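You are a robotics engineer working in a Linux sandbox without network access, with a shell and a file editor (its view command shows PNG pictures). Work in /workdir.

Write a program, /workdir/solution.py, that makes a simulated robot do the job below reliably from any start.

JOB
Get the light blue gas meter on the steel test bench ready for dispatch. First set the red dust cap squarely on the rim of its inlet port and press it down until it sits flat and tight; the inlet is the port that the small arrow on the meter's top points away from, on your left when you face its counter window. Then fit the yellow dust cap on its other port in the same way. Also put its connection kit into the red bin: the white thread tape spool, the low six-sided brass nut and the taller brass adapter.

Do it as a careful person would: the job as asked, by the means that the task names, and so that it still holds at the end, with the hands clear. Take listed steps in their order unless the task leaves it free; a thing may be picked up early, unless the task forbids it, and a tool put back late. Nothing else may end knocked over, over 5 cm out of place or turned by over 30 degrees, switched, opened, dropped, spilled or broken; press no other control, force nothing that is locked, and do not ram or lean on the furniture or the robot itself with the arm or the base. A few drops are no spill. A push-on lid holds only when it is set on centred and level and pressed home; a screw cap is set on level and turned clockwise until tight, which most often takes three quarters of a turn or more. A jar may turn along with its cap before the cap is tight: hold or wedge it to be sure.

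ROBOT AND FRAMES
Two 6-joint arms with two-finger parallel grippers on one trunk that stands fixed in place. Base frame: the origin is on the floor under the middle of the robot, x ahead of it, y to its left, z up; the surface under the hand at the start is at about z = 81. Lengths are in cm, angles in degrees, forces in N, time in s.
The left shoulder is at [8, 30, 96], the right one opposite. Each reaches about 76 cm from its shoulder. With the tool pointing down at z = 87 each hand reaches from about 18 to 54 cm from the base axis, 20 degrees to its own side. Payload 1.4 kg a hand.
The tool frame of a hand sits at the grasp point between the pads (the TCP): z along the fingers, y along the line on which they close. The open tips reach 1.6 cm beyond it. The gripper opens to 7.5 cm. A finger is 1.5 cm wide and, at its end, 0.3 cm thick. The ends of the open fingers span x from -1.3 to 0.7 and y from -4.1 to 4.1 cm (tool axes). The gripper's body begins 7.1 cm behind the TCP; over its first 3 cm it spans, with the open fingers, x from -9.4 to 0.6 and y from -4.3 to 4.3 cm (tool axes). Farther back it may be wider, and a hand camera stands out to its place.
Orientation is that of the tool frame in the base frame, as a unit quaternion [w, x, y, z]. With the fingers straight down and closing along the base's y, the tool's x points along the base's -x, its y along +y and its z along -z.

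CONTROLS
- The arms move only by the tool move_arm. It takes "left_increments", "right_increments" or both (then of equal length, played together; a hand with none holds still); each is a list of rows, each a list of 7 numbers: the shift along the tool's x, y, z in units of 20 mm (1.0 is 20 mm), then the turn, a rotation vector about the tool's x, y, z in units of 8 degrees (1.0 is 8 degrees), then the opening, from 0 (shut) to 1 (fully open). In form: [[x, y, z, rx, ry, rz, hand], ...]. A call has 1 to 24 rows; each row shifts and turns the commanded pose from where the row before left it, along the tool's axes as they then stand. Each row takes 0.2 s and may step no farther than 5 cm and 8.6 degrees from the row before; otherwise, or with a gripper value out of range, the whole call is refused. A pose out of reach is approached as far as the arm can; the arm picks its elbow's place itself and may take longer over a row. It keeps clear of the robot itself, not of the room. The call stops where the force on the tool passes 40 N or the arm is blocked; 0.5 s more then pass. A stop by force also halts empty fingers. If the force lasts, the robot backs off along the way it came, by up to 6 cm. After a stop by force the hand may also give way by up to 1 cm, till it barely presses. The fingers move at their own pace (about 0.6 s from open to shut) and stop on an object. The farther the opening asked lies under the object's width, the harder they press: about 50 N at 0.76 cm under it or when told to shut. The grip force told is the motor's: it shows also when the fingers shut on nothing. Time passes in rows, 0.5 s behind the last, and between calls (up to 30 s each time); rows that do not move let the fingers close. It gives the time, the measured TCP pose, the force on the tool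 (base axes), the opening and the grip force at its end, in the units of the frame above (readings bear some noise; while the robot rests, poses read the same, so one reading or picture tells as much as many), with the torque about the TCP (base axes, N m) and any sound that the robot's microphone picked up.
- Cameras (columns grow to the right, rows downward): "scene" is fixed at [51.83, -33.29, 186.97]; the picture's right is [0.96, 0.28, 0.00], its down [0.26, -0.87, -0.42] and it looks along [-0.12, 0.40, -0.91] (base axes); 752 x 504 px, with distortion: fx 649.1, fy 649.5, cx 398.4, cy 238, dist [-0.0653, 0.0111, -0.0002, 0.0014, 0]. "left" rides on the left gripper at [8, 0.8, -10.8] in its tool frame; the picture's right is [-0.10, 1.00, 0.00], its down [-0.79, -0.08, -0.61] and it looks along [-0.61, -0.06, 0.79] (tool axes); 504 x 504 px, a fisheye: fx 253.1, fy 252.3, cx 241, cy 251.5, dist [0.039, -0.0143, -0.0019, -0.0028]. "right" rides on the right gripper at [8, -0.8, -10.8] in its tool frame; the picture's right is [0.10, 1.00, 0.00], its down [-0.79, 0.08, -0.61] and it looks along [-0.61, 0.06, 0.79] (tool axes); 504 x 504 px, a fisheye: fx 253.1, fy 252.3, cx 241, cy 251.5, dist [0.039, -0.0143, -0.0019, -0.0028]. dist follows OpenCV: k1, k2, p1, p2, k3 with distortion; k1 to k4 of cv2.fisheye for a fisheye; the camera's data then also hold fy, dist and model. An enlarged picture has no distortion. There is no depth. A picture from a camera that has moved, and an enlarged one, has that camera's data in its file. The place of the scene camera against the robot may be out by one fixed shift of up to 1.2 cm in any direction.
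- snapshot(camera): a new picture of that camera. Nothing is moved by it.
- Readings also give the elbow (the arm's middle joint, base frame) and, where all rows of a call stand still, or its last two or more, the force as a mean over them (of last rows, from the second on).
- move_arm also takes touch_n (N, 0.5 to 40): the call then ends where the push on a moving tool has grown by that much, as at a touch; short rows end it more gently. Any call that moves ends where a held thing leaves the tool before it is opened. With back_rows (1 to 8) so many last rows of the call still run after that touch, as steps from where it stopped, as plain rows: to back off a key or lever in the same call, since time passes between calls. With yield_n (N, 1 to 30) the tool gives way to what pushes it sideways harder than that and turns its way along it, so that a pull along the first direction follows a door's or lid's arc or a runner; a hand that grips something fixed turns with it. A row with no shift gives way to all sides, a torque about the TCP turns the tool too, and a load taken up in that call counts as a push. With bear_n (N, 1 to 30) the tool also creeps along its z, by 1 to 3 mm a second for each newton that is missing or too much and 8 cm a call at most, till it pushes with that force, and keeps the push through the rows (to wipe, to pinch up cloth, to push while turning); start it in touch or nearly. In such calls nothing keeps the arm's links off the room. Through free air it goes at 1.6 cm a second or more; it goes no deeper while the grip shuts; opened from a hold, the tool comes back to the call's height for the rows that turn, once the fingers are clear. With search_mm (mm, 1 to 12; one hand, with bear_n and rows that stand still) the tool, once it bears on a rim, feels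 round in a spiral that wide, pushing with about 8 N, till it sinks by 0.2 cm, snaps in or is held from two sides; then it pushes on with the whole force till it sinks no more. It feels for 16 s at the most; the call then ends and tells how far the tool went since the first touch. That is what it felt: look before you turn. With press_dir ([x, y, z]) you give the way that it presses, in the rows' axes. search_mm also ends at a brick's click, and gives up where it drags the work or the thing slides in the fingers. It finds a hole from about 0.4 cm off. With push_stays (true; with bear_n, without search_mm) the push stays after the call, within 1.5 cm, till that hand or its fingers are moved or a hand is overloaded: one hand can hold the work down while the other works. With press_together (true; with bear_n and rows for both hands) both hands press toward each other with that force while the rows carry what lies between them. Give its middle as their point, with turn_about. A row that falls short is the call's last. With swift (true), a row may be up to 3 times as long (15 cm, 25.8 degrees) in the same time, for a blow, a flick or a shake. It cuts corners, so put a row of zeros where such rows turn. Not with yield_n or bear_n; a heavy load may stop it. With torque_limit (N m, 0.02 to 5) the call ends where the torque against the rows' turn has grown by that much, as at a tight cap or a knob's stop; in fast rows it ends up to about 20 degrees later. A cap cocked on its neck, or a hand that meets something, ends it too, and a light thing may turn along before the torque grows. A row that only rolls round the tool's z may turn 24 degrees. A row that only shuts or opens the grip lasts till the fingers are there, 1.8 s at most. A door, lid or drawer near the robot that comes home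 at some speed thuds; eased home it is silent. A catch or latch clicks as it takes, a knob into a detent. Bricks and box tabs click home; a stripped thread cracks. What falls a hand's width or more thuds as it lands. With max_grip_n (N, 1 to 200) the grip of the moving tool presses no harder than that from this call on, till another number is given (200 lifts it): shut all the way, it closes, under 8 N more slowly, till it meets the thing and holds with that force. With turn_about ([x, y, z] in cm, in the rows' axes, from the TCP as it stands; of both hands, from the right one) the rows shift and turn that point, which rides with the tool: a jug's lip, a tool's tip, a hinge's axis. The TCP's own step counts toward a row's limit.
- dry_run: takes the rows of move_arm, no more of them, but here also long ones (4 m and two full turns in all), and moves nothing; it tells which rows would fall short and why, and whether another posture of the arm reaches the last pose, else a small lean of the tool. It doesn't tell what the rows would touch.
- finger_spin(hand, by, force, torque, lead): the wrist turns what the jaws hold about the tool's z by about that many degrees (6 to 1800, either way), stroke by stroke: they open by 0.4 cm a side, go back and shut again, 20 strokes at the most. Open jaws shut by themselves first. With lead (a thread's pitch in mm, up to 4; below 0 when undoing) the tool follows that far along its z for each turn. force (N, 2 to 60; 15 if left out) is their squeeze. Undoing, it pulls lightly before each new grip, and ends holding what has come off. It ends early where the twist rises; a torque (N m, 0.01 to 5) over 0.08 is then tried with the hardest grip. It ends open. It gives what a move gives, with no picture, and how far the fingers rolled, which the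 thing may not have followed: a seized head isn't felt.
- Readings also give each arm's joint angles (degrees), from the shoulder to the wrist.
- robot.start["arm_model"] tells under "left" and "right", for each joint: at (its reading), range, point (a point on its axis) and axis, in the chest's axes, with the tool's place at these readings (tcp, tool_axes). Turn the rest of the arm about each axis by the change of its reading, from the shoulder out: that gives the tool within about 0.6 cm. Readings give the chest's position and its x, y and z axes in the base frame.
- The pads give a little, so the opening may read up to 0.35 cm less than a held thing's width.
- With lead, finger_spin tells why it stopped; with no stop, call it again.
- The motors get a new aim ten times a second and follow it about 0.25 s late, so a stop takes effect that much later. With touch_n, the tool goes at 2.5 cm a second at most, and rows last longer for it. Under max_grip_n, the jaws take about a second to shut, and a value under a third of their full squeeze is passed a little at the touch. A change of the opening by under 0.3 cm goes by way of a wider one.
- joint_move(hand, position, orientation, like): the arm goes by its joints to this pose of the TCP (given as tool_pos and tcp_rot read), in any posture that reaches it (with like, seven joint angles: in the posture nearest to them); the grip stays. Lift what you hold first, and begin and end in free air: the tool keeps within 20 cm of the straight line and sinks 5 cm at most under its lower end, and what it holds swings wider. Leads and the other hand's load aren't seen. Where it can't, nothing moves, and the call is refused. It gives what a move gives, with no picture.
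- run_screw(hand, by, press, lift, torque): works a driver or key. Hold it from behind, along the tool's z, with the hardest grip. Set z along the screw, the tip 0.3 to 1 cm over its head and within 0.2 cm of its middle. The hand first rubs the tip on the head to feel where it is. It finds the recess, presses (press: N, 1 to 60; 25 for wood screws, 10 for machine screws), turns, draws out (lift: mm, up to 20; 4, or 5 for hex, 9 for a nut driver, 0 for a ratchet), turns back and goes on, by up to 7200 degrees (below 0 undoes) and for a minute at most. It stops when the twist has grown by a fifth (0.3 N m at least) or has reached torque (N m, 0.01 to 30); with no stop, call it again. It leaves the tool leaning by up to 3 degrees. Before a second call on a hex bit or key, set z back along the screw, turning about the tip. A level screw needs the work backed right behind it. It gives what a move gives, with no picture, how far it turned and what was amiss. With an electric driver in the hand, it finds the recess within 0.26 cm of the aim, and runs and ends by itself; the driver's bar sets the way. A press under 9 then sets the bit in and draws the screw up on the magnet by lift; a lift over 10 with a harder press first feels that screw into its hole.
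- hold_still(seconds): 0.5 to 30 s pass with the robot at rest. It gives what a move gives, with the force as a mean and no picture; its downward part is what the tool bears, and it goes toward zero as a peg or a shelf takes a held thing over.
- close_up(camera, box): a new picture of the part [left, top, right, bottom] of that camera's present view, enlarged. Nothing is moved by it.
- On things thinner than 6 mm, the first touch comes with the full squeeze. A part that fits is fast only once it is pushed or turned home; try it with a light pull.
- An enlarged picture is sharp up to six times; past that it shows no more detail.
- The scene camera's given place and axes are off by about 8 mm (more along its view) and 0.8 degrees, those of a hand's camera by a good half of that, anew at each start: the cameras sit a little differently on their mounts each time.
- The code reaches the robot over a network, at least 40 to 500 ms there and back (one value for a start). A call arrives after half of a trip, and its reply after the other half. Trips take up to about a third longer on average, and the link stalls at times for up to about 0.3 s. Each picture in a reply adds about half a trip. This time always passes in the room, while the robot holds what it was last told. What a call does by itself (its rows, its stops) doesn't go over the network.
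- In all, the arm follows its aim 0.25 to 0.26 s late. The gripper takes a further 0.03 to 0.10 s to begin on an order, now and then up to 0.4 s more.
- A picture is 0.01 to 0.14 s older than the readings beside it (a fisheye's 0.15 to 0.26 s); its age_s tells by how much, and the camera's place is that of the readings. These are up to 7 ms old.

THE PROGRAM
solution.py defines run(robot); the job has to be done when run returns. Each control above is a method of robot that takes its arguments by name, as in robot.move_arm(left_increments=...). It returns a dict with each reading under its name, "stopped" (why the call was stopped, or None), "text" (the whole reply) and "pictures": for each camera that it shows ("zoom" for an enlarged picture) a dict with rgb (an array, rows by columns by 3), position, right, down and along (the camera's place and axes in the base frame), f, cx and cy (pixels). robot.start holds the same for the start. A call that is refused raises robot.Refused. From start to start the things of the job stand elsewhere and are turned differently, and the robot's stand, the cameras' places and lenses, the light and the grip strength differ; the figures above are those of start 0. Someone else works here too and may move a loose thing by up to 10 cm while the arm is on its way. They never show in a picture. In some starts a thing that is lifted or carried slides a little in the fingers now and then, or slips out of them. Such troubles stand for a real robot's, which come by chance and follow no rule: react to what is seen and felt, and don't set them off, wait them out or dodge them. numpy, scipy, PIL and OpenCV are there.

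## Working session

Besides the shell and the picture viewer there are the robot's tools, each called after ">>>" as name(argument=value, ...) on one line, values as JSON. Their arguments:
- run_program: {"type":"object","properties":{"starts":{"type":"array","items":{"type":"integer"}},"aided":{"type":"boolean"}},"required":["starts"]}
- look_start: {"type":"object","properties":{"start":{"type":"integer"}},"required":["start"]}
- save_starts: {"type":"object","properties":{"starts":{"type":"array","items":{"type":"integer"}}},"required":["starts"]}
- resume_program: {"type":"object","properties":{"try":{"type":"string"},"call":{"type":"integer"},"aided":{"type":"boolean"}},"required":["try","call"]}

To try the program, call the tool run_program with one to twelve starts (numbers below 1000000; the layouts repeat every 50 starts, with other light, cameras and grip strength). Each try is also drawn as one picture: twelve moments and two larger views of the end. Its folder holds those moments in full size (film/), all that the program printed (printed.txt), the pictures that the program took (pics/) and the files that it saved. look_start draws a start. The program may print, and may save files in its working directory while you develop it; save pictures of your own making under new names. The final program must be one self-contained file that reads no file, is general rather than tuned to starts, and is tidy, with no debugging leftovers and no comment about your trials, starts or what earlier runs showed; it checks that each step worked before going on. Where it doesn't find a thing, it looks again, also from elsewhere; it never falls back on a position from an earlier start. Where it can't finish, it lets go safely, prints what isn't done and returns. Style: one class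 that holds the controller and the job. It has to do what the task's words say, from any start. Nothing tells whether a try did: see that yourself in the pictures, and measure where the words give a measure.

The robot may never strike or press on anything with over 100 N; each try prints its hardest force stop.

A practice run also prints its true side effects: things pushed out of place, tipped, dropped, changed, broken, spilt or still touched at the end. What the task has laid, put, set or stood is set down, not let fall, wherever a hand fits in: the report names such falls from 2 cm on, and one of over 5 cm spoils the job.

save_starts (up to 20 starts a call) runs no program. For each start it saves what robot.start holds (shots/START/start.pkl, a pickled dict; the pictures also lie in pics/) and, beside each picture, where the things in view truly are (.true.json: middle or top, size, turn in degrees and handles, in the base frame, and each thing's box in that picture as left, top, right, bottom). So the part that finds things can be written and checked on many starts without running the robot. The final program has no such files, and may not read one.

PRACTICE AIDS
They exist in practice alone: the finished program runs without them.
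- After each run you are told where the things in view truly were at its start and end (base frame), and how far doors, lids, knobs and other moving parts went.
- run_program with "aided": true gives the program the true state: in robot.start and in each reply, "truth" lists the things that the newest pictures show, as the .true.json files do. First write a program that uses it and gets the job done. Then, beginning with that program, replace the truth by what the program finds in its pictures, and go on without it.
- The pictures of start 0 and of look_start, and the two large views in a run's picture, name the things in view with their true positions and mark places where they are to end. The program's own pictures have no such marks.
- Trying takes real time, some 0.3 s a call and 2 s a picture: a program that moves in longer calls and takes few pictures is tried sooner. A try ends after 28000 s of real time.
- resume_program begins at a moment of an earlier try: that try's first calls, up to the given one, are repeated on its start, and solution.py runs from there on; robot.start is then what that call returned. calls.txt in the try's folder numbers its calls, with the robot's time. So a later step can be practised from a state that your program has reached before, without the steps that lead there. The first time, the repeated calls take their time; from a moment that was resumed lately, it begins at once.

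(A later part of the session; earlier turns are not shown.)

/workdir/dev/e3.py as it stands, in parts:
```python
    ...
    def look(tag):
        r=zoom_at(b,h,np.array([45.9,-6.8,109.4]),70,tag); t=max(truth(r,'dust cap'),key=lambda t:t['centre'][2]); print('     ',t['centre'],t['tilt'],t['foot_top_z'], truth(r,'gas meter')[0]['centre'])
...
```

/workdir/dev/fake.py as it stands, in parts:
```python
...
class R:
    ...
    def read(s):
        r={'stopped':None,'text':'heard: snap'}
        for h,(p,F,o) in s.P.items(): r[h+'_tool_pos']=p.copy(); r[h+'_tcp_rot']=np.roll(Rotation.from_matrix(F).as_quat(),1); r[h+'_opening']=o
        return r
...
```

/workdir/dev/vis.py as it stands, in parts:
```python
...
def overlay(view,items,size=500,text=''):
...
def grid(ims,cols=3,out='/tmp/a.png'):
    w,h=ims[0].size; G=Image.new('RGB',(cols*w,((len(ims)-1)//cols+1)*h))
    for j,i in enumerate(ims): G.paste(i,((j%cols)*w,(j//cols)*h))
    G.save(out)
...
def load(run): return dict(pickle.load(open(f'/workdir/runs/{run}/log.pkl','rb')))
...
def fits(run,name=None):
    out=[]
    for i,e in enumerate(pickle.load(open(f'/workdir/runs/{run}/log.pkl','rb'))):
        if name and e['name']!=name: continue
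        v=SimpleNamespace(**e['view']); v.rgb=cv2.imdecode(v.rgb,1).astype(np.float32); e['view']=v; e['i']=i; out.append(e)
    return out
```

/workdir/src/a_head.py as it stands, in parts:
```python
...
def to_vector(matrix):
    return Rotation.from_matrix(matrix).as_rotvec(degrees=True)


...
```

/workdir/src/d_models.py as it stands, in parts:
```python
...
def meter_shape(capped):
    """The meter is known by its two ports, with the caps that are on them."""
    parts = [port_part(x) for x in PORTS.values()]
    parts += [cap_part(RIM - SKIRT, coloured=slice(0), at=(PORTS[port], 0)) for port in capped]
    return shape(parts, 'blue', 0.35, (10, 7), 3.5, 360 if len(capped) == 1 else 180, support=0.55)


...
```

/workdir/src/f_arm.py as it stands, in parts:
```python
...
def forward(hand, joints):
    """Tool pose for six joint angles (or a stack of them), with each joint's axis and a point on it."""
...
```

```bash
cd /workdir; cat > /tmp/t.py <<'E'
exec(open('/workdir/dev/vis.py').read())
L=pickle.load(open('/workdir/runs/021_start9/look.pkl','rb'))
for tag,a,j,r,p in L[:31]: print(tag,'lead ik',a-j,'lead read',a-r,'fk(read)-p',forward('left',r)[0]-p)
print()
for tag,a,j,r,p in L[31:]: print(tag,'lead read',(a-r).round(1),'ik-read',(j-r).round(1))
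E
python /tmp/t.py
```

```text
go lead ik [-0.12  0.96 -0.83 -0.01 -0.04  0.08] lead read [-0.1  0.9 -0.7 -0.1 -0.1  0. ] fk(read)-p [-0.03  0.02  0.01]
zero lead ik [-0.12  0.93 -0.77 -0.04 -0.04  0.08] lead read [-0.1  0.9 -0.7 -0.1 -0.1  0. ] fk(read)-p [-0.03  0.01  0.01]
zero lead ik [-0.12  0.93 -0.77 -0.04 -0.04  0.08] lead read [-0.1  0.9 -0.7 -0.1 -0.1  0. ] fk(read)-p [-0.03  0.01  0.01]
zero lead ik [-0.11  0.9  -0.7  -0.08 -0.04  0.08] lead read [-0.1  0.9 -0.7 -0.1 -0.1  0. ] fk(read)-p [-0.03  0.   -0.  ]
step lead ik [-0.01  0.89 -0.54  0.11  0.07  0.16] lead read [ 0.    0.85 -0.55  0.05  0.1   0.1 ] fk(read)-p [-0.01 -0.02 -0.06]
step lead ik [ 0.02  0.44  0.11 -0.2   0.05 -0.11] lead read [-0.   0.5  0.  -0.1  0.1 -0.1] fk(read)-p [ 0.04 -0.01  0.01]
step lead ik [0.08 0.37 0.22 0.01 0.12 0.12] lead read [ 0.1   0.35  0.35 -0.15  0.1   0.1 ] fk(read)-p [-0.02  0.    0.02]
step lead ik [ 0.14  0.36  0.86 -0.57  0.22  0.15] lead read [ 0.1  0.5  0.5 -0.3  0.2  0.2] fk(read)-p [ 0.02 -0.04 -0.03]
step lead ik [0.14 0.68 0.13 0.38 0.04 0.1 ] lead read [ 0.1   0.65  0.25  0.25 -0.    0.1 ] fk(read)-p [ 0.03 -0.    0.01]
step lead ik [0.23 0.78 0.33 0.09 0.2  0.23] lead read [0.2 0.8 0.3 0.1 0.1 0.2] fk(read)-p [ 0.   -0.    0.01]
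step lead ik [0.32 0.95 0.12 0.2  0.28 0.39] lead read [0.3  0.85 0.25 0.05 0.2  0.3 ] fk(read)-p [ 0.01 -0.01 -0.06]
step lead ik [ 0.21  0.67 -0.1   0.19  0.14  0.22] lead read [ 0.2  0.6 -0.1  0.2  0.2  0.2] fk(read)-p [ 0.03 -0.01 -0.07]
step lead ik [ 0.11  0.38 -0.34 -0.1   0.01  0.2 ] lead read [ 0.1   0.35 -0.35 -0.15 -0.    0.1 ] fk(read)-p [ 0.01 -0.03 -0.05]
step lead ik [ 0.06  0.1  -0.36 -0.27  0.02  0.12] lead read [-0.   0.1 -0.4 -0.2 -0.1  0. ] fk(read)-p [ 0.04  0.   -0.01]
step lead ik [ 0.06 -0.15 -0.49  0.08 -0.11 -0.03] lead read [ 0.1  -0.15 -0.55  0.15 -0.   -0.1 ] fk(read)-p [-0.    0.   -0.02]
step lead ik [ 0.06 -0.39 -0.52 -0.09 -0.1  -0.16] lead read [ 0.1 -0.3 -0.7  0.1 -0.1 -0.2] fk(read)-p [-0.04  0.01  0.02]
step lead ik [-0.03 -0.65 -0.38  0.07 -0.16 -0.25] lead read [ 0.   -0.55 -0.55  0.25 -0.2  -0.3 ] fk(read)-p [-0.04  0.02  0.03]
step lead ik [-0.07 -0.79  0.12 -0.04 -0.13 -0.14] lead read [-0.1 -0.8  0.2 -0.1 -0.1 -0.1] fk(read)-p [0.04 0.01 0.03]
step lead ik [-0.08 -0.95 -0.03 -0.28 -0.16 -0.17] lead read [-0.1  -0.95  0.05 -0.35 -0.1  -0.2 ] fk(read)-p [0.05 0.   0.04]
step lead ik [-0.18 -1.16 -0.02 -0.09 -0.33 -0.31] lead read [-0.2 -1.2  0.  -0.2 -0.3 -0.3] fk(read)-p [ 0.02 -0.04 -0.06]
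step lead ik [ 0.02 -1.21  0.1  -0.25  0.06 -0.13] lead read [ 0.   -1.15 -0.05 -0.15  0.   -0.1 ] fk(read)-p [ 0.01 -0.01 -0.01]
step lead ik [ 0.01 -0.69 -0.3   0.45 -0.02 -0.05] lead read [ 0.  -0.8 -0.1  0.2 -0.1 -0.1] fk(read)-p [-0.01 -0.01 -0.05]
step lead ik [ 0.04 -0.57 -0.01  0.23  0.05 -0.03] lead read [ 0.   -0.55  0.05  0.15  0.    0.  ] fk(read)-p [0.02 0.   0.04]
step lead ik [ 0.06 -0.36  0.23  0.    0.15  0.08] lead read [ 0.1 -0.4  0.2  0.1  0.1  0.1] fk(read)-p [-0.05  0.03 -0.04]
step lead ik [ 0.3  -0.11  0.32 -0.07  0.37  0.07] lead read [ 0.3  -0.05  0.25 -0.05  0.2   0.  ] fk(read)-p [-0.05 -0.    0.01]
step lead ik [0.21 0.14 0.28 0.09 0.16 0.02] lead read [ 0.2  0.1  0.3 -0.   0.1  0.1] fk(read)-p [-0.02 -0.02 -0.05]
step lead ik [ 0.27  0.29  0.65 -0.33  0.19  0.1 ] lead read [ 0.3   0.45  0.35 -0.15  0.2   0.2 ] fk(read)-p [-0.05 -0.03  0.01]
step lead ik [ 0.26  0.52  0.67 -0.14  0.18  0.22] lead read [ 0.3  0.6  0.5 -0.   0.3  0.3] fk(read)-p [-0.01 -0.    0.  ]
step lead ik [ 0.44  0.67  0.36 -0.04  0.48  0.38] lead read [ 0.4   0.75  0.35 -0.05  0.4   0.4 ] fk(read)-p [0.02 0.01 0.07]
step lead ik [ 0.31  0.35  0.52 -0.5   0.14  0.03] lead read [ 0.3  0.4  0.4 -0.4  0.2  0.1] fk(read)-p [ 0.02 -0.01 -0.01]
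step lead ik [ 0.32  0.54  0.43 -0.2   0.26  0.21] lead read [ 0.4   0.55  0.55 -0.35  0.3   0.2 ] fk(read)-p [-0.07  0.02  0.05]

go lead read [ 0.1 -0.9  0.6 -0.5  0.6  0.5] ik-read [-0.1 -0.   0.1 -0.  -0.1  0. ]
zero lead read [ 0.1 -0.9  0.6 -0.5  0.6  0.5] ik-read [-0.1 -0.   0.1 -0.  -0.1  0. ]
zero lead read [ 0.1 -0.9  0.6 -0.5  0.6  0.5] ik-read [-0.1 -0.   0.1 -0.  -0.1  0. ]
zero lead read [ 0.1 -0.9  0.6 -0.5  0.6  0.5] ik-read [-0.1 -0.1  0.1 -0.  -0.1  0. ]
step lead read [ 0.1 -0.6  0.4  0.   0.5  0.5] ik-read [-0.   0.  -0.1  0.2 -0.  -0.1]
step lead read [ 0.2 -0.4  0.4  0.1  0.6  0.5] ik-read [-0.   0.  -0.1  0.1 -0.1 -0.1]
step lead read [ 0.3 -0.1  0.5  0.2  0.7  0.4] ik-read [ 0.   0.  -0.   0.1  0.1  0. ]
step lead read [0.3 0.1 0.3 0.3 0.3 0.2] ik-read [ 0.   0.   0.  -0.1  0.  -0. ]
step lead read [ 0.1  0.2  0.3  0.2 -0.   0.2] ik-read [ 0.  -0.  -0.1  0.   0.   0. ]
step lead read [0.2 0.4 0.2 0.4 0.2 0.3] ik-read [-0.  -0.   0.  -0.1 -0.  -0.1]
step lead read [0.2 0.4 0.3 0.  0.2 0.4] ik-read [-0.  -0.   0.  -0.1  0.   0. ]
step lead read [0.3 0.1 0.1 0.1 0.2 0.3] ik-read [-0.  -0.1  0.   0.  -0.1 -0.1]
step lead read [ 0.1 -0.1 -0.  -0.3  0.1  0.2] ik-read [ 0.   0.   0.  -0.2 -0.  -0.1]
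step lead read [-0.  -0.3 -0.2  0.2 -0.   0.1] ik-read [-0.  0. -0. -0. -0.  0.]
step lead read [ 0.1 -0.6 -0.2 -0.4 -0.  -0. ] ik-read [ 0.   0.1 -0.1  0.1  0.1  0.1]
step lead read [-0.1 -0.8 -0.1 -0.2 -0.2 -0.1] ik-read [-0.   0.  -0.   0.1 -0.1 -0. ]
step lead read [-0.1 -0.9 -0.  -0.4 -0.2 -0.2] ik-read [-0.   0.1 -0.1 -0.   0.   0.1]
step lead read [-0.2 -0.9 -0.1 -0.5 -0.3 -0.3] ik-read [ 0.  -0.   0.  -0.   0.1  0. ]
step lead read [-0.3 -0.9 -0.2 -0.  -0.4 -0.4] ik-read [-0.   0.  -0.  -0.  -0.  -0.1]
step lead read [ 0.  -0.8 -0.1 -0.1  0.1  0. ] ik-read [ 0.   0.  -0.1  0.2 -0.   0.1]
step lead read [-0.1 -1.1 -0.2 -0.1  0.  -0.2] ik-read [ 0.1 -0.  -0.   0.1  0.2 -0. ]
step lead read [-0.1 -0.8 -0.   0.  -0.1 -0.1] ik-read [-0.   0.   0.  -0.1 -0.1 -0. ]
step lead read [ 0.  -0.6  0.1  0.2  0.   0. ] ik-read [ 0.   0.   0.1  0.  -0.1 -0. ]
step lead read [ 0.1 -0.3  0.2  0.3  0.2  0.1] ik-read [-0.   0.  -0.1  0.1  0.1  0. ]
step lead read [ 0.  -0.1  0.2  0.2  0.1  0. ] ik-read [-0.  -0.   0.1 -0.1  0.   0. ]
step lead read [0.1 0.1 0.3 0.4 0.2 0.2] ik-read [-0.  -0.  -0.  -0.   0.1  0.1]
step lead read [ 0.2  0.4  0.3  0.3 -0.   0.1] ik-read [0. 0. 0. 0. 0. 0.]
step lead read [0.3 0.2 0.4 0.1 0.1 0.2] ik-read [ 0.   0.   0.1 -0.1 -0.  -0.1]
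step lead read [0.2 0.4 0.2 0.4 0.2 0.3] ik-read [-0.  -0.1 -0.   0.1 -0.1 -0.1]
step lead read [ 0.1  0.2  0.3  0.1 -0.  -0. ] ik-read [-0.   0.1 -0.   0.   0.1  0. ]
step lead read [0.2 0.2 0.4 0.1 0.1 0.2] ik-read [ 0.  -0.   0.   0.1  0.   0. ]
go lead read [-0.2 -0.7 -0.9  0.7  0.3  0.4] ik-read [-0.1 -0.   0.1 -0.  -0.1  0.1]
zero lead read [-0.1 -0.6 -0.9  0.8  0.3  0.4] ik-read [ 0.   0.   0.1 -0.  -0.   0. ]
zero lead read [-0.1 -0.6 -0.9  0.8  0.3  0.4] ik-read [ 0.   0.   0.1  0.  -0.   0. ]
zero lead read [-0.1 -0.6 -0.9  0.8  0.3  0.4] ik-read [ 0.   0.   0.1 -0.   0.   0.1]
step lead read [ 0.  -0.4 -0.6  0.4  0.4  0.3] ik-read [ 0.  -0.   0.1 -0.2 -0.  -0.1]
step lead read [ 0.1 -0.2  0.  -0.1  0.5  0.1] ik-read [ 0.1 -0.1  0.1 -0.  -0.  -0. ]
step lead read [ 0.1  0.1 -0.1  0.2  0.4  0.2] ik-read [ 0.  -0.1  0.1 -0.1 -0.  -0. ]
step lead read [ 0.1  0.3 -0.   0.3  0.4  0.2] ik-read [-0.  -0.  -0.1  0.   0.1 -0.1]
step lead read [0.2 0.6 0.1 0.2 0.4 0.1] ik-read [ 0.   0.1 -0.2  0.1  0.2  0. ]
step lead read [ 0.4  0.3  0.3 -0.   0.3  0.2] ik-read [-0.  -0.   0.   0.  -0.  -0.1]
step lead read [0.4 0.4 0.1 0.2 0.3 0.2] ik-read [ 0.  -0.1  0.2 -0.1 -0.  -0. ]
step lead read [ 0.3  0.2 -0.3  0.4  0.2  0.2] ik-read [-0.1 -0.  -0.  -0.  -0.1  0.1]
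step lead read [ 0.2 -0.1 -0.4  0.   0.1  0. ] ik-read [-0.  -0.   0.  -0.1 -0.1 -0. ]
step lead read [-0.  -0.3 -0.  -0.2 -0.  -0.1] ik-read [-0.   0.  -0.1 -0.1  0.1 -0.1]
step lead read [ 0.1 -0.6 -0.3  0.2 -0.  -0.1] ik-read [-0.  -0.1  0.1 -0.1 -0.1 -0.1]
step lead read [-0.  -0.8 -0.3 -0.  -0.1 -0.1] ik-read [-0.1 -0.1  0.2 -0.1 -0.1  0. ]
step lead read [ 0.  -0.9 -0.5 -0.2 -0.2 -0.2] ik-read [ 0.   0.   0.1 -0.2  0.   0. ]
step lead read [-0.1 -0.8 -0.1  0.2 -0.3 -0.3] ik-read [ 0.   0.2 -0.3  0.3  0.1  0.2]
step lead read [-0.1 -1.1 -0.  -0.1 -0.4 -0.3] ik-read [ 0.   0.1 -0.2  0.3  0.1  0.1]
step lead read [-0.3 -1.3  0.2 -0.3 -0.5 -0.2] ik-read [ 0.   0.  -0.  -0.   0.1  0. ]
step lead read [-0.3 -1.1  0.2 -0.2 -0.6 -0.3] ik-read [-0.  -0.  -0.1  0.1 -0.1  0. ]
step lead read [-0.2 -0.9  0.2 -0.2 -0.5 -0.2] ik-read [ 0.  -0.1  0.1 -0.2 -0.   0. ]
step lead read [-0.1 -0.6  0.2 -0.3 -0.4 -0.1] ik-read [ 0.   0.1 -0.2  0.2 -0.  -0. ]
step lead read [-0.1 -0.4  0.3 -0.1 -0.3  0. ] ik-read [-0.  -0.   0.1 -0.1  0.   0. ]
step lead read [ 0.  -0.2  0.8 -0.6 -0.2  0.1] ik-read [ 0.   0.1 -0.1  0.1  0.1  0.1]
step lead read [ 0.1  0.   0.8 -0.3 -0.1  0.2] ik-read [ 0.   0.  -0.2  0.1  0.   0. ]
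step lead read [ 0.1  0.1  0.8 -0.2 -0.   0.2] ik-read [-0.  -0.  -0.  -0.   0.   0.1]
step lead read [ 0.2  0.1  0.9 -0.5  0.1  0. ] ik-read [-0.  -0.1 -0.   0.1 -0.  -0. ]
step lead read [ 0.4  0.2  0.4 -0.1  0.2  0.2] ik-read [-0.  -0.1  0.1 -0.1 -0.1 -0.1]
step lead read [0.4 0.4 0.4 0.1 0.3 0.1] ik-read [ 0.1  0.2 -0.3  0.3  0.1  0.1]
step lead read [ 0.4  0.6 -0.1  0.   0.3  0. ] ik-read [ 0.  -0.   0.1 -0.1 -0.  -0.1]
```

```bash
cd /workdir; cat > /tmp/t.py <<'E'
exec(open('/workdir/dev/vis.py').read())
run,hand=sys.argv[1:3]
S=pickle.load(open(f'/workdir/runs/{run}/servo.pkl','rb'))
d=np.array([.17,.7,.25,.15,.25,.22])
for n,h,a0,j0,p,j1,f,o,held in S:
    if h==hand and len(p)>5:
        path=np.vstack([a0,p]); s=np.zeros(6)
        for st in np.diff(path,axis=0): s=np.clip(s+st,-d,d)
        c=forward(h,p[-1]-s); m=forward(h,j1)
        print(n,len(p),'bias',(p[-1]-s-j1).round(1),'xyz',(c[0]-m[0]).round(1),'rot',to_vector(c[1]@m[1].T).round(1),'el %.0f min %.0f'%(j1[2],p[:,2].min()),'q',j1.round(0),'held' if held else '')
E
python /tmp/t.py 018_start9 left
```

```text
3 10 bias [-0.2  0.2  0.   0.1 -0.2 -0.2] xyz [-0.   0.  -0.1] rot [-0.3  0.2 -0.1] el 95 min 93 q [-10.  11.  95.  74.  90. -10.] 
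7 14 bias [ 0.   0.2 -0.1  0.1 -0.1  0.1] xyz [ 0.  -0.1 -0. ] rot [-0.3  0.1  0. ] el 99 min 96 q [-45.   3.  99.  77.  90.   0.] 
188 37 bias [ 0.  -0.7  0.7 -0.8 -0.2 -0.3] xyz [-0.1 -0.   0.4] rot [-0.3 -0.8 -0.4] el 42 min 42 q [30. 21. 42. 63. 91.  1.] 
190 17 bias [ 0.  -0.4 -0.1  0.1  0.1  0.2] xyz [-0.1  0.   0.4] rot [ 0.  -0.5  0.2] el 32 min 32 q [ 4. 44. 32. 75. 90.  1.] 
193 31 bias [ 0.2 -0.   0.4 -0.2  0.   0.1] xyz [-0.1 -0.1 -0.2] rot [ 0.   0.1 -0.1] el 99 min 34 q [17.  1. 99. 53. 90.  2.] 
196 17 bias [-0.1  0.  -0.3 -0.4 -0.3 -0.2] xyz [ 0.3 -0.   0.2] rot [-0.2 -0.7 -0.2] el 99 min 98 q [  6.  24.  99.  28.  63. -40.] 
201 8 bias [ 0.   0.2 -0.6  0.1 -0.  -0.1] xyz [ 0.3 -0.   0.2] rot [-0.  -0.4 -0.1] el 100 min 99 q [  6.  25. 100.  27.  63. -41.] held
203 25 bias [ 0.1 -0.4  0.6 -0.6  0.2  0.1] xyz [ 0.  -0.   0.1] rot [ 0.1 -0.4  0.1] el 43 min 43 q [ 1. 42. 43. 68. 92.  1.] held
205 8 bias [-0.   0.2 -0.2 -0.5 -0.2  0.2] xyz [ 0.2 -0.  -0. ] rot [-0.3 -0.4  0.1] el 54 min 45 q [-0. 46. 54. 41. 91. -1.] held
208 6 bias [-0.1  0.3 -0.1 -0.3 -0.3 -0.2] xyz [ 0.1  0.  -0.1] rot [-0.1 -0.1 -0.3] el 70 min 61 q [-1. 47. 70. 25. 91. -2.] held
212 11 bias [ 0.1  0.3 -0.8  0.8 -0.2 -0.1] xyz [-0.  -0.1  0.1] rot [-0.1  0.3 -0.3] el 56 min 55 q [-1. 45. 56. 39. 90. -2.] 
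213 8 bias [-0.2  0.8 -1.8  1.  -0.2 -0.2] xyz [0.2 0.1 0.2] rot [-0.1 -0.  -0.1] el 47 min 45 q [ 1. 40. 47. 66. 92.  1.] 
218 23 bias [-0.1  0.3 -0.5  0.4 -0.1 -0.1] xyz [0.1 0.1 0. ] rot [-0.1  0.2 -0.1] el 97 min 44 q [-1. 15. 97. 41. 92.  1.] 
220 7 bias [-0.1 -0.   0.1 -0.2 -0.2 -0.2] xyz [0.  0.1 0. ] rot [-0.1 -0.1 -0.1] el 104 min 98 q [  0.  20. 104.  25. 105.  21.] 
225 8 bias [-0.1 -0.2 -0.3 -0.4 -0.3 -0.4] xyz [ 0.3 -0.   0.4] rot [-0.1 -0.8 -0.5] el 105 min 104 q [  0.  20. 105.  25. 105.  22.] held
227 25 bias [-0.   0.4 -1.8  0.9 -0.4 -0.4] xyz [ 0.2 -0.1  0.6] rot [-0.2 -0.5 -0.5] el 47 min 45 q [ 2. 40. 47. 66. 92.  1.] held
229 9 bias [ 0.   0.5 -1.5  0.5 -0.1 -0.5] xyz [ 0.2 -0.   0.3] rot [ 0.2 -0.5 -0.4] el 34 min 32 q [-1. 55. 34. 58. 91. -0.] held
234 8 bias [-0.3 -0.8  0.2 -0.8 -0.2  0.1] xyz [0.3 0.2 0.7] rot [-0.2 -1.3  0.2] el 56 min 42 q [-1. 52. 56. 39. 90. -2.] held
238 15 bias [-0.2  0.9 -1.9  1.2 -0.5 -0.3] xyz [0.  0.1 0. ] rot [-0.2  0.3 -0.3] el 36 min 34 q [-2. 54. 36. 56. 90. -2.] 
239 9 bias [ 0.   0.4 -0.9  0.6 -0.   0.1] xyz [ 0.  -0.   0.1] rot [-0.   0.1  0. ] el 45 min 35 q [ 1. 41. 45. 67. 91.  1.] 
244 15 bias [-0.1  0.6 -1.3  0.5 -0.1 -0.4] xyz [0.2 0.2 0.2] rot [ 0.1 -0.1 -0.3] el 67 min 44 q [-25.  35.  67.  52.  92.   1.] 
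246 7 bias [-0.1  0.2 -0.5  0.2 -0.4 -0.4] xyz [0.1 0.  0.1] rot [-0.1 -0.2 -0.5] el 56 min 56 q [-27.  45.  56.  47.  91.  -2.] 
260 7 bias [ 0.   0.7 -1.6  0.8 -0.4 -0.4] xyz [0.2 0.  0.1] rot [-0.1 -0.1 -0.5] el 49 min 47 q [-27.  51.  49.  50.  91.  -2.] 
261 14 bias [-0.1  0.5 -0.9  0.8 -0.1 -0.4] xyz [-0.1  0.1 -0. ] rot [ 0.1  0.4 -0.3] el 45 min 44 q [ 2. 41. 45. 66. 92.  1.] 
263 13 bias [ 0.1  0.9 -1.6  0.8 -0.1 -0. ] xyz [ 0.2 -0.1 -0. ] rot [-0.1  0.1 -0.2] el 45 min 43 q [-27.  47.  45.  61.  92.   1.] 
270 9 bias [-0.2  1.3 -3.1  1.3 -0.6 -0.6] xyz [0.3 0.2 0.4] rot [ 0.1 -0.6 -0.6] el 32 min 29 q [-28.  60.  32.  57.  90.  -4.] held
271 18 bias [-0.3  0.2 -1.4  0.5 -0.4 -0.4] xyz [0.2 0.2 0.5] rot [-0.2 -0.7 -0.3] el 45 min 30 q [ 2. 42. 45. 67. 93.  1.] held
273 6 bias [-0.   0.1 -1.3  0.3 -0.2 -0.2] xyz [ 0.2 -0.   0.6] rot [-0.2 -0.8 -0.3] el 38 min 36 q [ 4. 49. 38. 62. 89. -6.] held
278 9 bias [-0.1 -0.1 -1.1  0.3 -0.4 -0.2] xyz [ 0.4 -0.   0.7] rot [-0.3 -0.9 -0.3] el 60 min 43 q [ 4. 46. 60. 42. 89. -6.] held
283 15 bias [-0.  -0.   0.   0.1 -0.3 -0.3] xyz [-0. -0. -0.] rot [-0.1  0.1 -0.4] el 36 min 36 q [ 4. 50. 36. 62. 89. -6.] 
284 6 bias [-0.2  0.1 -0.5  0.2  0.  -0.3] xyz [0.1 0.2 0.2] rot [ 0.1 -0.2 -0.1] el 43 min 37 q [ 3. 42. 43. 68. 92.  0.] 
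288 32 bias [-0.3  1.  -0.9  0.3 -0.1 -0.1] xyz [ 0.1  0.3 -0. ] rot [-0.4  0.3  0.1] el 100 min 45 q [-45.   2. 100.  77.  90.   0.] 
```

```bash
cd /workdir; grep -n "locate meter left" -A8 runs/018_start10/log.txt | head -24 | cut -c1-150; for r in runs/01[678]_start*; do grep "locate meter left" -A3 $r/log.txt | grep fit# | tail -1 | cut -c1-110; done; cat > /tmp/t.py <<'E'
exec(open('/workdir/dev/vis.py').read())
ims=[]
for run in ('018_start10','016_start1','018_start11'):
    F=[e for e in fits(run,'meter') if len(e['capped'])==2][:2]
    for e in F: ims.append(overlay(e['view'],[(meter_shape(e['capped']),e['origin'],e['axes'])],600,text=f"{run} {e['i']} {e['support']:.2f}"))
grid(ims)
E
python /tmp/t.py
```

```text
153:[134 254] == locate meter left
154-[136 262] travel r at [ 23.3 -47.3  99. ] tilt 2 hd -46 op 0.77
155-[138 273] travel l at [ 53.6  -2.9 121.3] tilt 71 hd -34 op 7.48
156-[139 273]   fit#36 meter hand [ 66.1 -12.  107.9] y-95 ln [-1.  2.] sup 0.36 err [ 0.9 -1.6  2.3] ty-92 tt0
157-[139 273]   fit#37 meter hand [ 66.4 -12.  107.7] y83 ln [1. 2.] sup 0.44 err [ 1.1 -1.7  2.2] ty-92 tt0
158-[141 273]   fit#38 meter hand [ 65.9 -11.8 107.9] y85 ln [-0.  1.] sup 0.53 err [ 0.6 -1.5  2.3] ty-92 tt0
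159-[141 273]   fit#39 meter hand [ 72.1  -8.6 108.2] y151 ln [2. 2.] sup 0.52 err [6.8 1.8 2.7] ty-92 tt0
160-[142 273]   fit#40 meter hand [ 74.  -26.1 108.3] y143 ln [-3.  2.] sup 0.25 err [-13.   -3.2  -6.2] ty0 tt0
161-[142 273]   fit#41 meter hand [ 66.5 -28.1 107.9] y74 ln [-0. -0.] sup 0.33 err [-20.5  -5.2  -6.7] ty0 tt0
--
208:[175 576] == locate meter left
209-[177 590] travel l at [ 52.7  -3.5 120.7] tilt 70 hd -35 op 7.48
210-[178 590]   fit#75 meter hand [ 66.  -11.9 107.9] y-95 ln [-1.  2.] sup 0.38 err [ 0.7 -1.5  2.3] ty-92 tt0
211-[178 590]   fit#76 meter hand [ 72.   -7.2 108.1] y161 ln [ 1. -0.] sup 0.47 err [6.7 3.1 2.6] ty-92 tt0
212-[180 590]   fit#77 meter hand [ 65.8 -11.8 107.9] y84 ln [0. 1.] sup 0.51 err [ 0.5 -1.4  2.3] ty-92 tt0
213-[180 590]   fit#78 meter hand [ 72.3  -7.4 108. ] y161 ln [ 2. -0.] sup 0.52 err [7.  3.  2.4] ty-92 tt0
214-[181 590]   fit#79 meter hand [ 63.4  -3.8 106.1] y158 ln [-2.  0.] sup 0.23 err [-1.9  6.5  0.5] ty-92 tt0
215-[181 590]   fit#80 meter hand [ 62.8  -3.5 107.1] y156 ln [-0.  0.] sup 0.41 err [-2.5  6.8  1.5] ty-92 tt0
216-[182 590]   fit#81 meter hand [ 55.2 -31.9 106.6] y7 ln [ 0. -0.] sup 0.36 err [-10.1 -21.6   1. ] ty-92 tt0
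--
262:[214 905] == locate meter left
263-[216 918] travel l at [ 52.7  -3.3 120.8] tilt 70 hd -35 op 7.48
264-[217 918]   fit#114 meter hand [ 66.5 -12.2 107.8] y-95 ln [-0.  3.] sup 0.36 err [ 1.2 -1.8  2.2] ty-92 tt0
265-[217 918]   fit#115 meter hand [ 66.1 -12.  108.7] y85 ln [1. 2.] sup 0.44 err [ 0.8 -1.7  3.1] ty-92 tt0
[154 244]   fit#37 meter hand [ 51.5  -5.6 103.9] y16 ln [ 1. -2.] sup 0.83 err [-0.1 -0.1 -1.7] ty16 tt0
[139 216]   fit#30 meter hand [ 55.4  -0.8 104.3] y83 ln [-1.  2.] sup 0.33 err [-1.   1.8 -1.2] ty76 tt0
[198 317]   fit#45 meter hand [ 62.8  -1.9 105.9] y179 ln [-0.  1.] sup 0.78 err [ 0.5 -0.6  0.3] ty-179 tt0
[335 564]   fit#82 meter hand [ 50.5 -13.3 105. ] y99 ln [ 0. -2.] sup 0.58 err [-4.9 -4.3 -0.6] ty161 tt0
[144 206]   fit#33 meter hand [ 61.4 -13.2 104.8] y-65 ln [1. 0.] sup 0.84 err [ 0.4 -0.3 -0.8] ty-62 tt0
[145 236]   fit#33 meter hand [ 61.2 -11.4 105.6] y-93 ln [1. 2.] sup 0.79 err [ 1.1 -0.3 -0. ] ty-90 tt0
[165 293]   fit#40 meter hand [ 59.9  -6.9 107.2] y158 ln [1. 5.] sup 0.74 err [ 1.4 -1.1  1.6] ty157 tt0
[193 250]   fit#41 meter hand [ 60.6 -11.4 107.4] y-91 ln [2. 4.] sup 0.69 err [ 0.5 -0.9  1.8] ty-90 tt0
[120 192]   fit#32 meter hand [ 47.4 -15.1 106.8] y94 ln [ 6. -1.] sup 0.87 err [-0.5 -1.7  1.2] ty92 tt0
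[295 1537]   fit#193 meter hand [ 72.   -7.3 108.2] y161 ln [ 3. -0.] sup 0.47 err [6.7 3.  2.7] ty-92 tt0
[146 252]   fit#36 meter hand [ 61.2 -11.5 103.6] y-71 ln [-0. -1.] sup 0.79 err [ 0.5  0.4 -2. ] ty-71 tt0
[171 345]   fit#56 meter hand [ 53.   -8.6 106.4] y-136 ln [0. 2.] sup 0.72 err [ 0.2 -0.5  0.8] ty-136 tt0
[174 276]   fit#45 meter hand [ 55.9   0.1 105.3] y168 ln [ 1. -1.] sup 0.83 err [-0.2  0.  -0.3] ty167 tt0
[160 270]   fit#41 meter hand [ 51.   -8.6 108.2] y50 ln [ 3. -0.] sup 0.83 err [-0.1 -1.7  2.6] ty47 tt0
[173 257]   fit#52 meter hand [ 52.2  -0.2 104.2] y-159 ln [ 3. -3.] sup 0.68 err [-0.2 -0.  -1.4] ty-160 tt0
[148 245]   fit#51 meter hand [ 53.1  -9.3 104.8] y158 ln [ 1. -0.] sup 0.85 err [ 0.3 -0.4 -0.8] ty160 tt0
[189 261]   fit#37 meter hand [ 55.5   1.8 106.4] y-109 ln [1. 1.] sup 0.81 err [ 0.3 -0.4  0.9] ty-106 tt0
```

View /tmp/a.png

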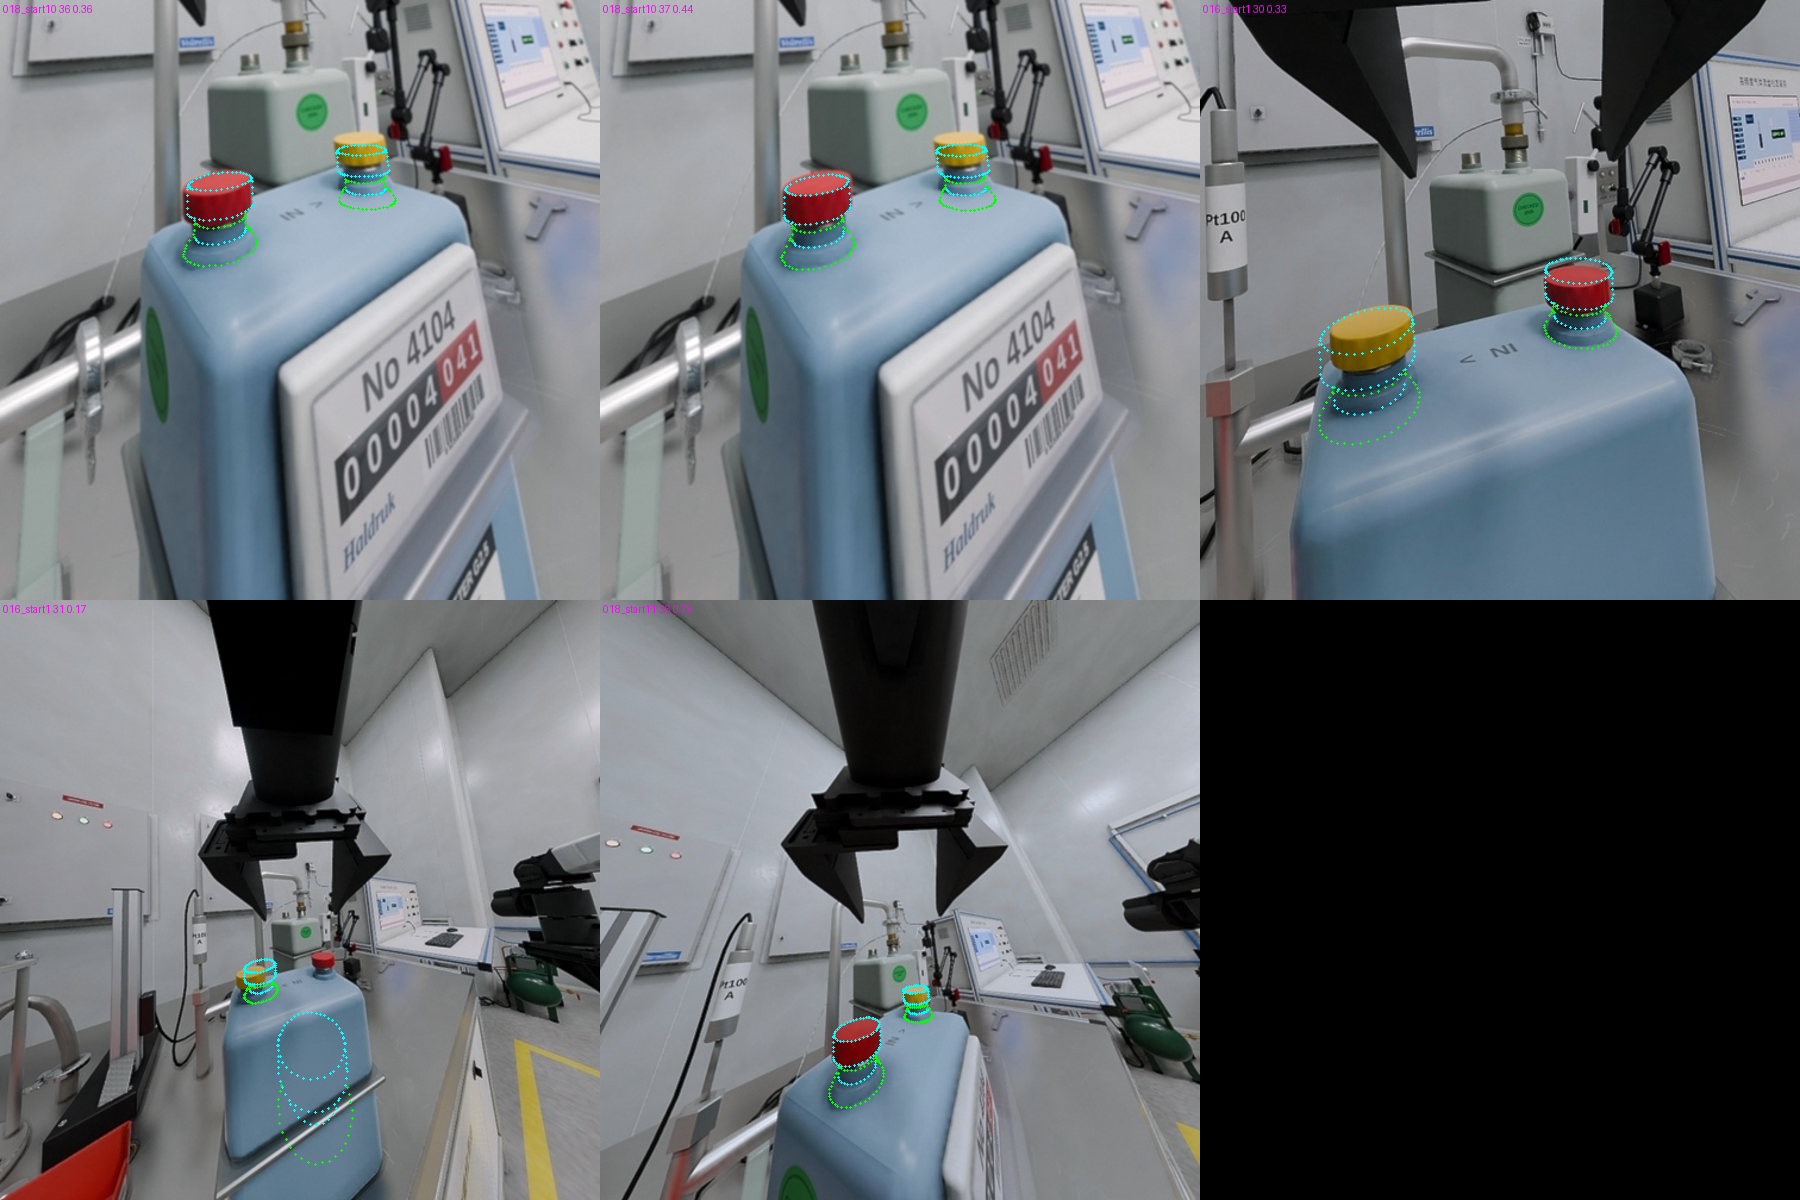

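```bash
cd /workdir; grep -n "no room" -B32 -A25 runs/018_start14/log.txt | grep -v "skew\|scene" | cut -c1-170
```

```text
23-[30 18] == locate meter right
24-[32 39] travel r at [ 43.9  -8.4 116.9] tilt 47 hd 29 op 7.51
25-[33 39]   fit#14 meter hand [ 51.8  -7.3 105.1] y50 ln [2. 1.] sup 0.60 err [ 0.7 -0.4 -0.5] ty47 tt0
26-[33 39]   fit#15 meter hand [ 51.7  -7.2 105. ] y49 ln [1. 1.] sup 0.54 err [ 0.6 -0.3 -0.6] ty47 tt0
28-[33 39]      arrow 0.49
29-[33 39] == locate red cap
30-[34 48] travel r at [ 36.2 -24.5 101.9] tilt 26 hd 9 op 7.51
31-[35 48]   fit#16 yellow cap hand [ 45.8 -31.9  81.2] y-0 ln [ 1. -0.] sup 0.86 err [-0.2  0.1  0.2] ty-90 tt0
33-[36 48]   fit#17 red cap hand [ 47.6 -25.5  81. ] y0 ln [-0. -0.] sup 0.89 err [-0.4  0.5 -0. ] ty-90 tt0
35-[37 48] edge 40.058577494941325
36-[37 48] == fetch_cap right red cap right
37-[37 48] == pick right red cap
38-[37 48]   best red cap score 1.90 [ 47.36 -25.95  82.91] [0. 0. 1.]
39-[38 54] travel r at [ 47.2 -26.3  89.1] tilt 35 hd 49 op 6.88
40-[39 54]   fit#19 red cap hand [ 48.1 -26.   80.8] y-0 ln [ 1. -1.] sup 0.83 err [ 0.1  0.  -0.2] ty-90 tt0
42-[39 54]   best red cap score 1.91 [ 47.85 -26.31  82.74] [0. 0. 1.]
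43-[40 56]   creep 1 r at [ 47.8 -26.2  85.9] tilt 35 hd 50 op 6.88 miss [-0.06  0.08  0.13] lead [ 0.2  0.7  0.4 -0.6  0.2 -0.3]
44-[41 57]   creep 1 r at [ 47.9 -26.4  82.7] tilt 35 hd 50 op 6.88 miss [ 0.03 -0.06 -0.04] lead [-0.1  0.7  0.4 -0.4 -0.2 -0.3]
45-[42 59] fingers r at [ 47.9 -26.4  82.5] tilt 35 hd 50 op 4.18
46-[43 61]   creep 1 r at [ 47.7 -26.3  88.3] tilt 35 hd 50 op 4.18 miss [-0.17  0.05 -0.18] lead [-0.1 -0.4 -0.8  0.4  0.  -0.1]
47-[43 61] == seat right inlet
48-[43 61] == locate meter right
49-[45 68] travel r at [ 44.1 -10.4 118.5] tilt 55 hd 27 op 4.18
50-[46 68]   fit#20 meter hand [ 51.6  -7.  105.2] y50 ln [0. 0.] sup 0.76 err [ 0.5 -0.1 -0.3] ty47 tt0
52-[46 68]      arrow 0.33
53-[47 68]   fit#21 red cap hand [ 45.1  -9.9 117.1] y26 ln [-9. 18.] sup 0.72 err [0.7 0.1 0.7] ty-111 tt20
54-[47 68]   grip [ 0.47 -0.03  1.66] [-0.55 -0.04 -0.84]
55:red cap: there is no room for the hand at the inlet
56-[47 68] == get_clear
57-[48 74]   creep 1 r at [ 40.9 -11.9 124.6] tilt 56 hd 27 op 4.18 miss [0.08 0.02 0.1 ] lead [ 0.4 -0.   0.6 -0.1  0.6  0.4]
58-[48 74]   best bench score 1.02 [ 44.56 -24.18  82.33] [0. 0. 1.]
59-[50 84] travel r at [ 44.6 -24.4  91.2] tilt 34 hd 30 op 4.18
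60-[50 84] == put right
61-[51 85]   creep 1 r at [ 44.6 -24.2  91.3] tilt 35 hd 30 op 4.18 miss [0.01 0.01 0.  ] lead [ 0.3 -0.5  0.6 -0.8 -0.1  0.2]
62-[52 87]   creep 1 r at [ 44.6 -24.1  85.4] tilt 35 hd 30 op 4.18 miss [-0.    0.06  0.06] lead [ 0.2  0.7  0.2 -0.3  0.2  0.2]
63-[55 90]   creep 3 r at [ 44.7 -24.2  82.4] tilt 35 hd 30 op 4.18 miss [ 0.18 -0.04  0.36] lead [ 0.   2.4  0.5 -0.5 -0.1 -0.3]
64-[56 91] fingers r at [ 44.6 -24.   82.4] tilt 35 hd 30 op 5.06
65-[57 94]   creep 1 r at [ 44.6 -24.2  92.2] tilt 35 hd 30 op 5.06 miss [ 0.05  0.03 -0.09] lead [-0.1 -0.5 -0.5  0.6  0.4 -0.6]
66-[57 94] == fit_cap red cap inlet
67-[57 94] == locate meter right
68-[59 102] travel r at [ 44.5  -9.9 117.5] tilt 55 hd 27 op 5.06
69-[60 102]   fit#22 meter hand [ 51.7  -7.  105.3] y50 ln [0. 0.] sup 0.75 err [ 0.6 -0.1 -0.3] ty47 tt0
71-[60 102]      arrow 0.35
72-[60 102] == locate red cap
73-[61 108] travel r at [ 35.5 -24.9  98.8] tilt 26 hd 9 op 5.06
74-[62 108]   fit#23 yellow cap hand [ 46.3 -31.5  81.3] y-0 ln [-0.  1.] sup 0.88 err [0.3 0.5 0.3] ty-90 tt0
76-[63 108]   fit#24 red cap hand [ 44.8 -23.6  81.1] y0 ln [0. 0.] sup 0.91 err [-0.3  0.3  0.1] ty-110 tt0
78-[63 108] == fetch_cap right red cap right
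79-[63 108] == pick right red cap
80-[63 108]   best red cap score 1.97 [ 44.03 -23.65  82.72] [0. 0. 1.]
```

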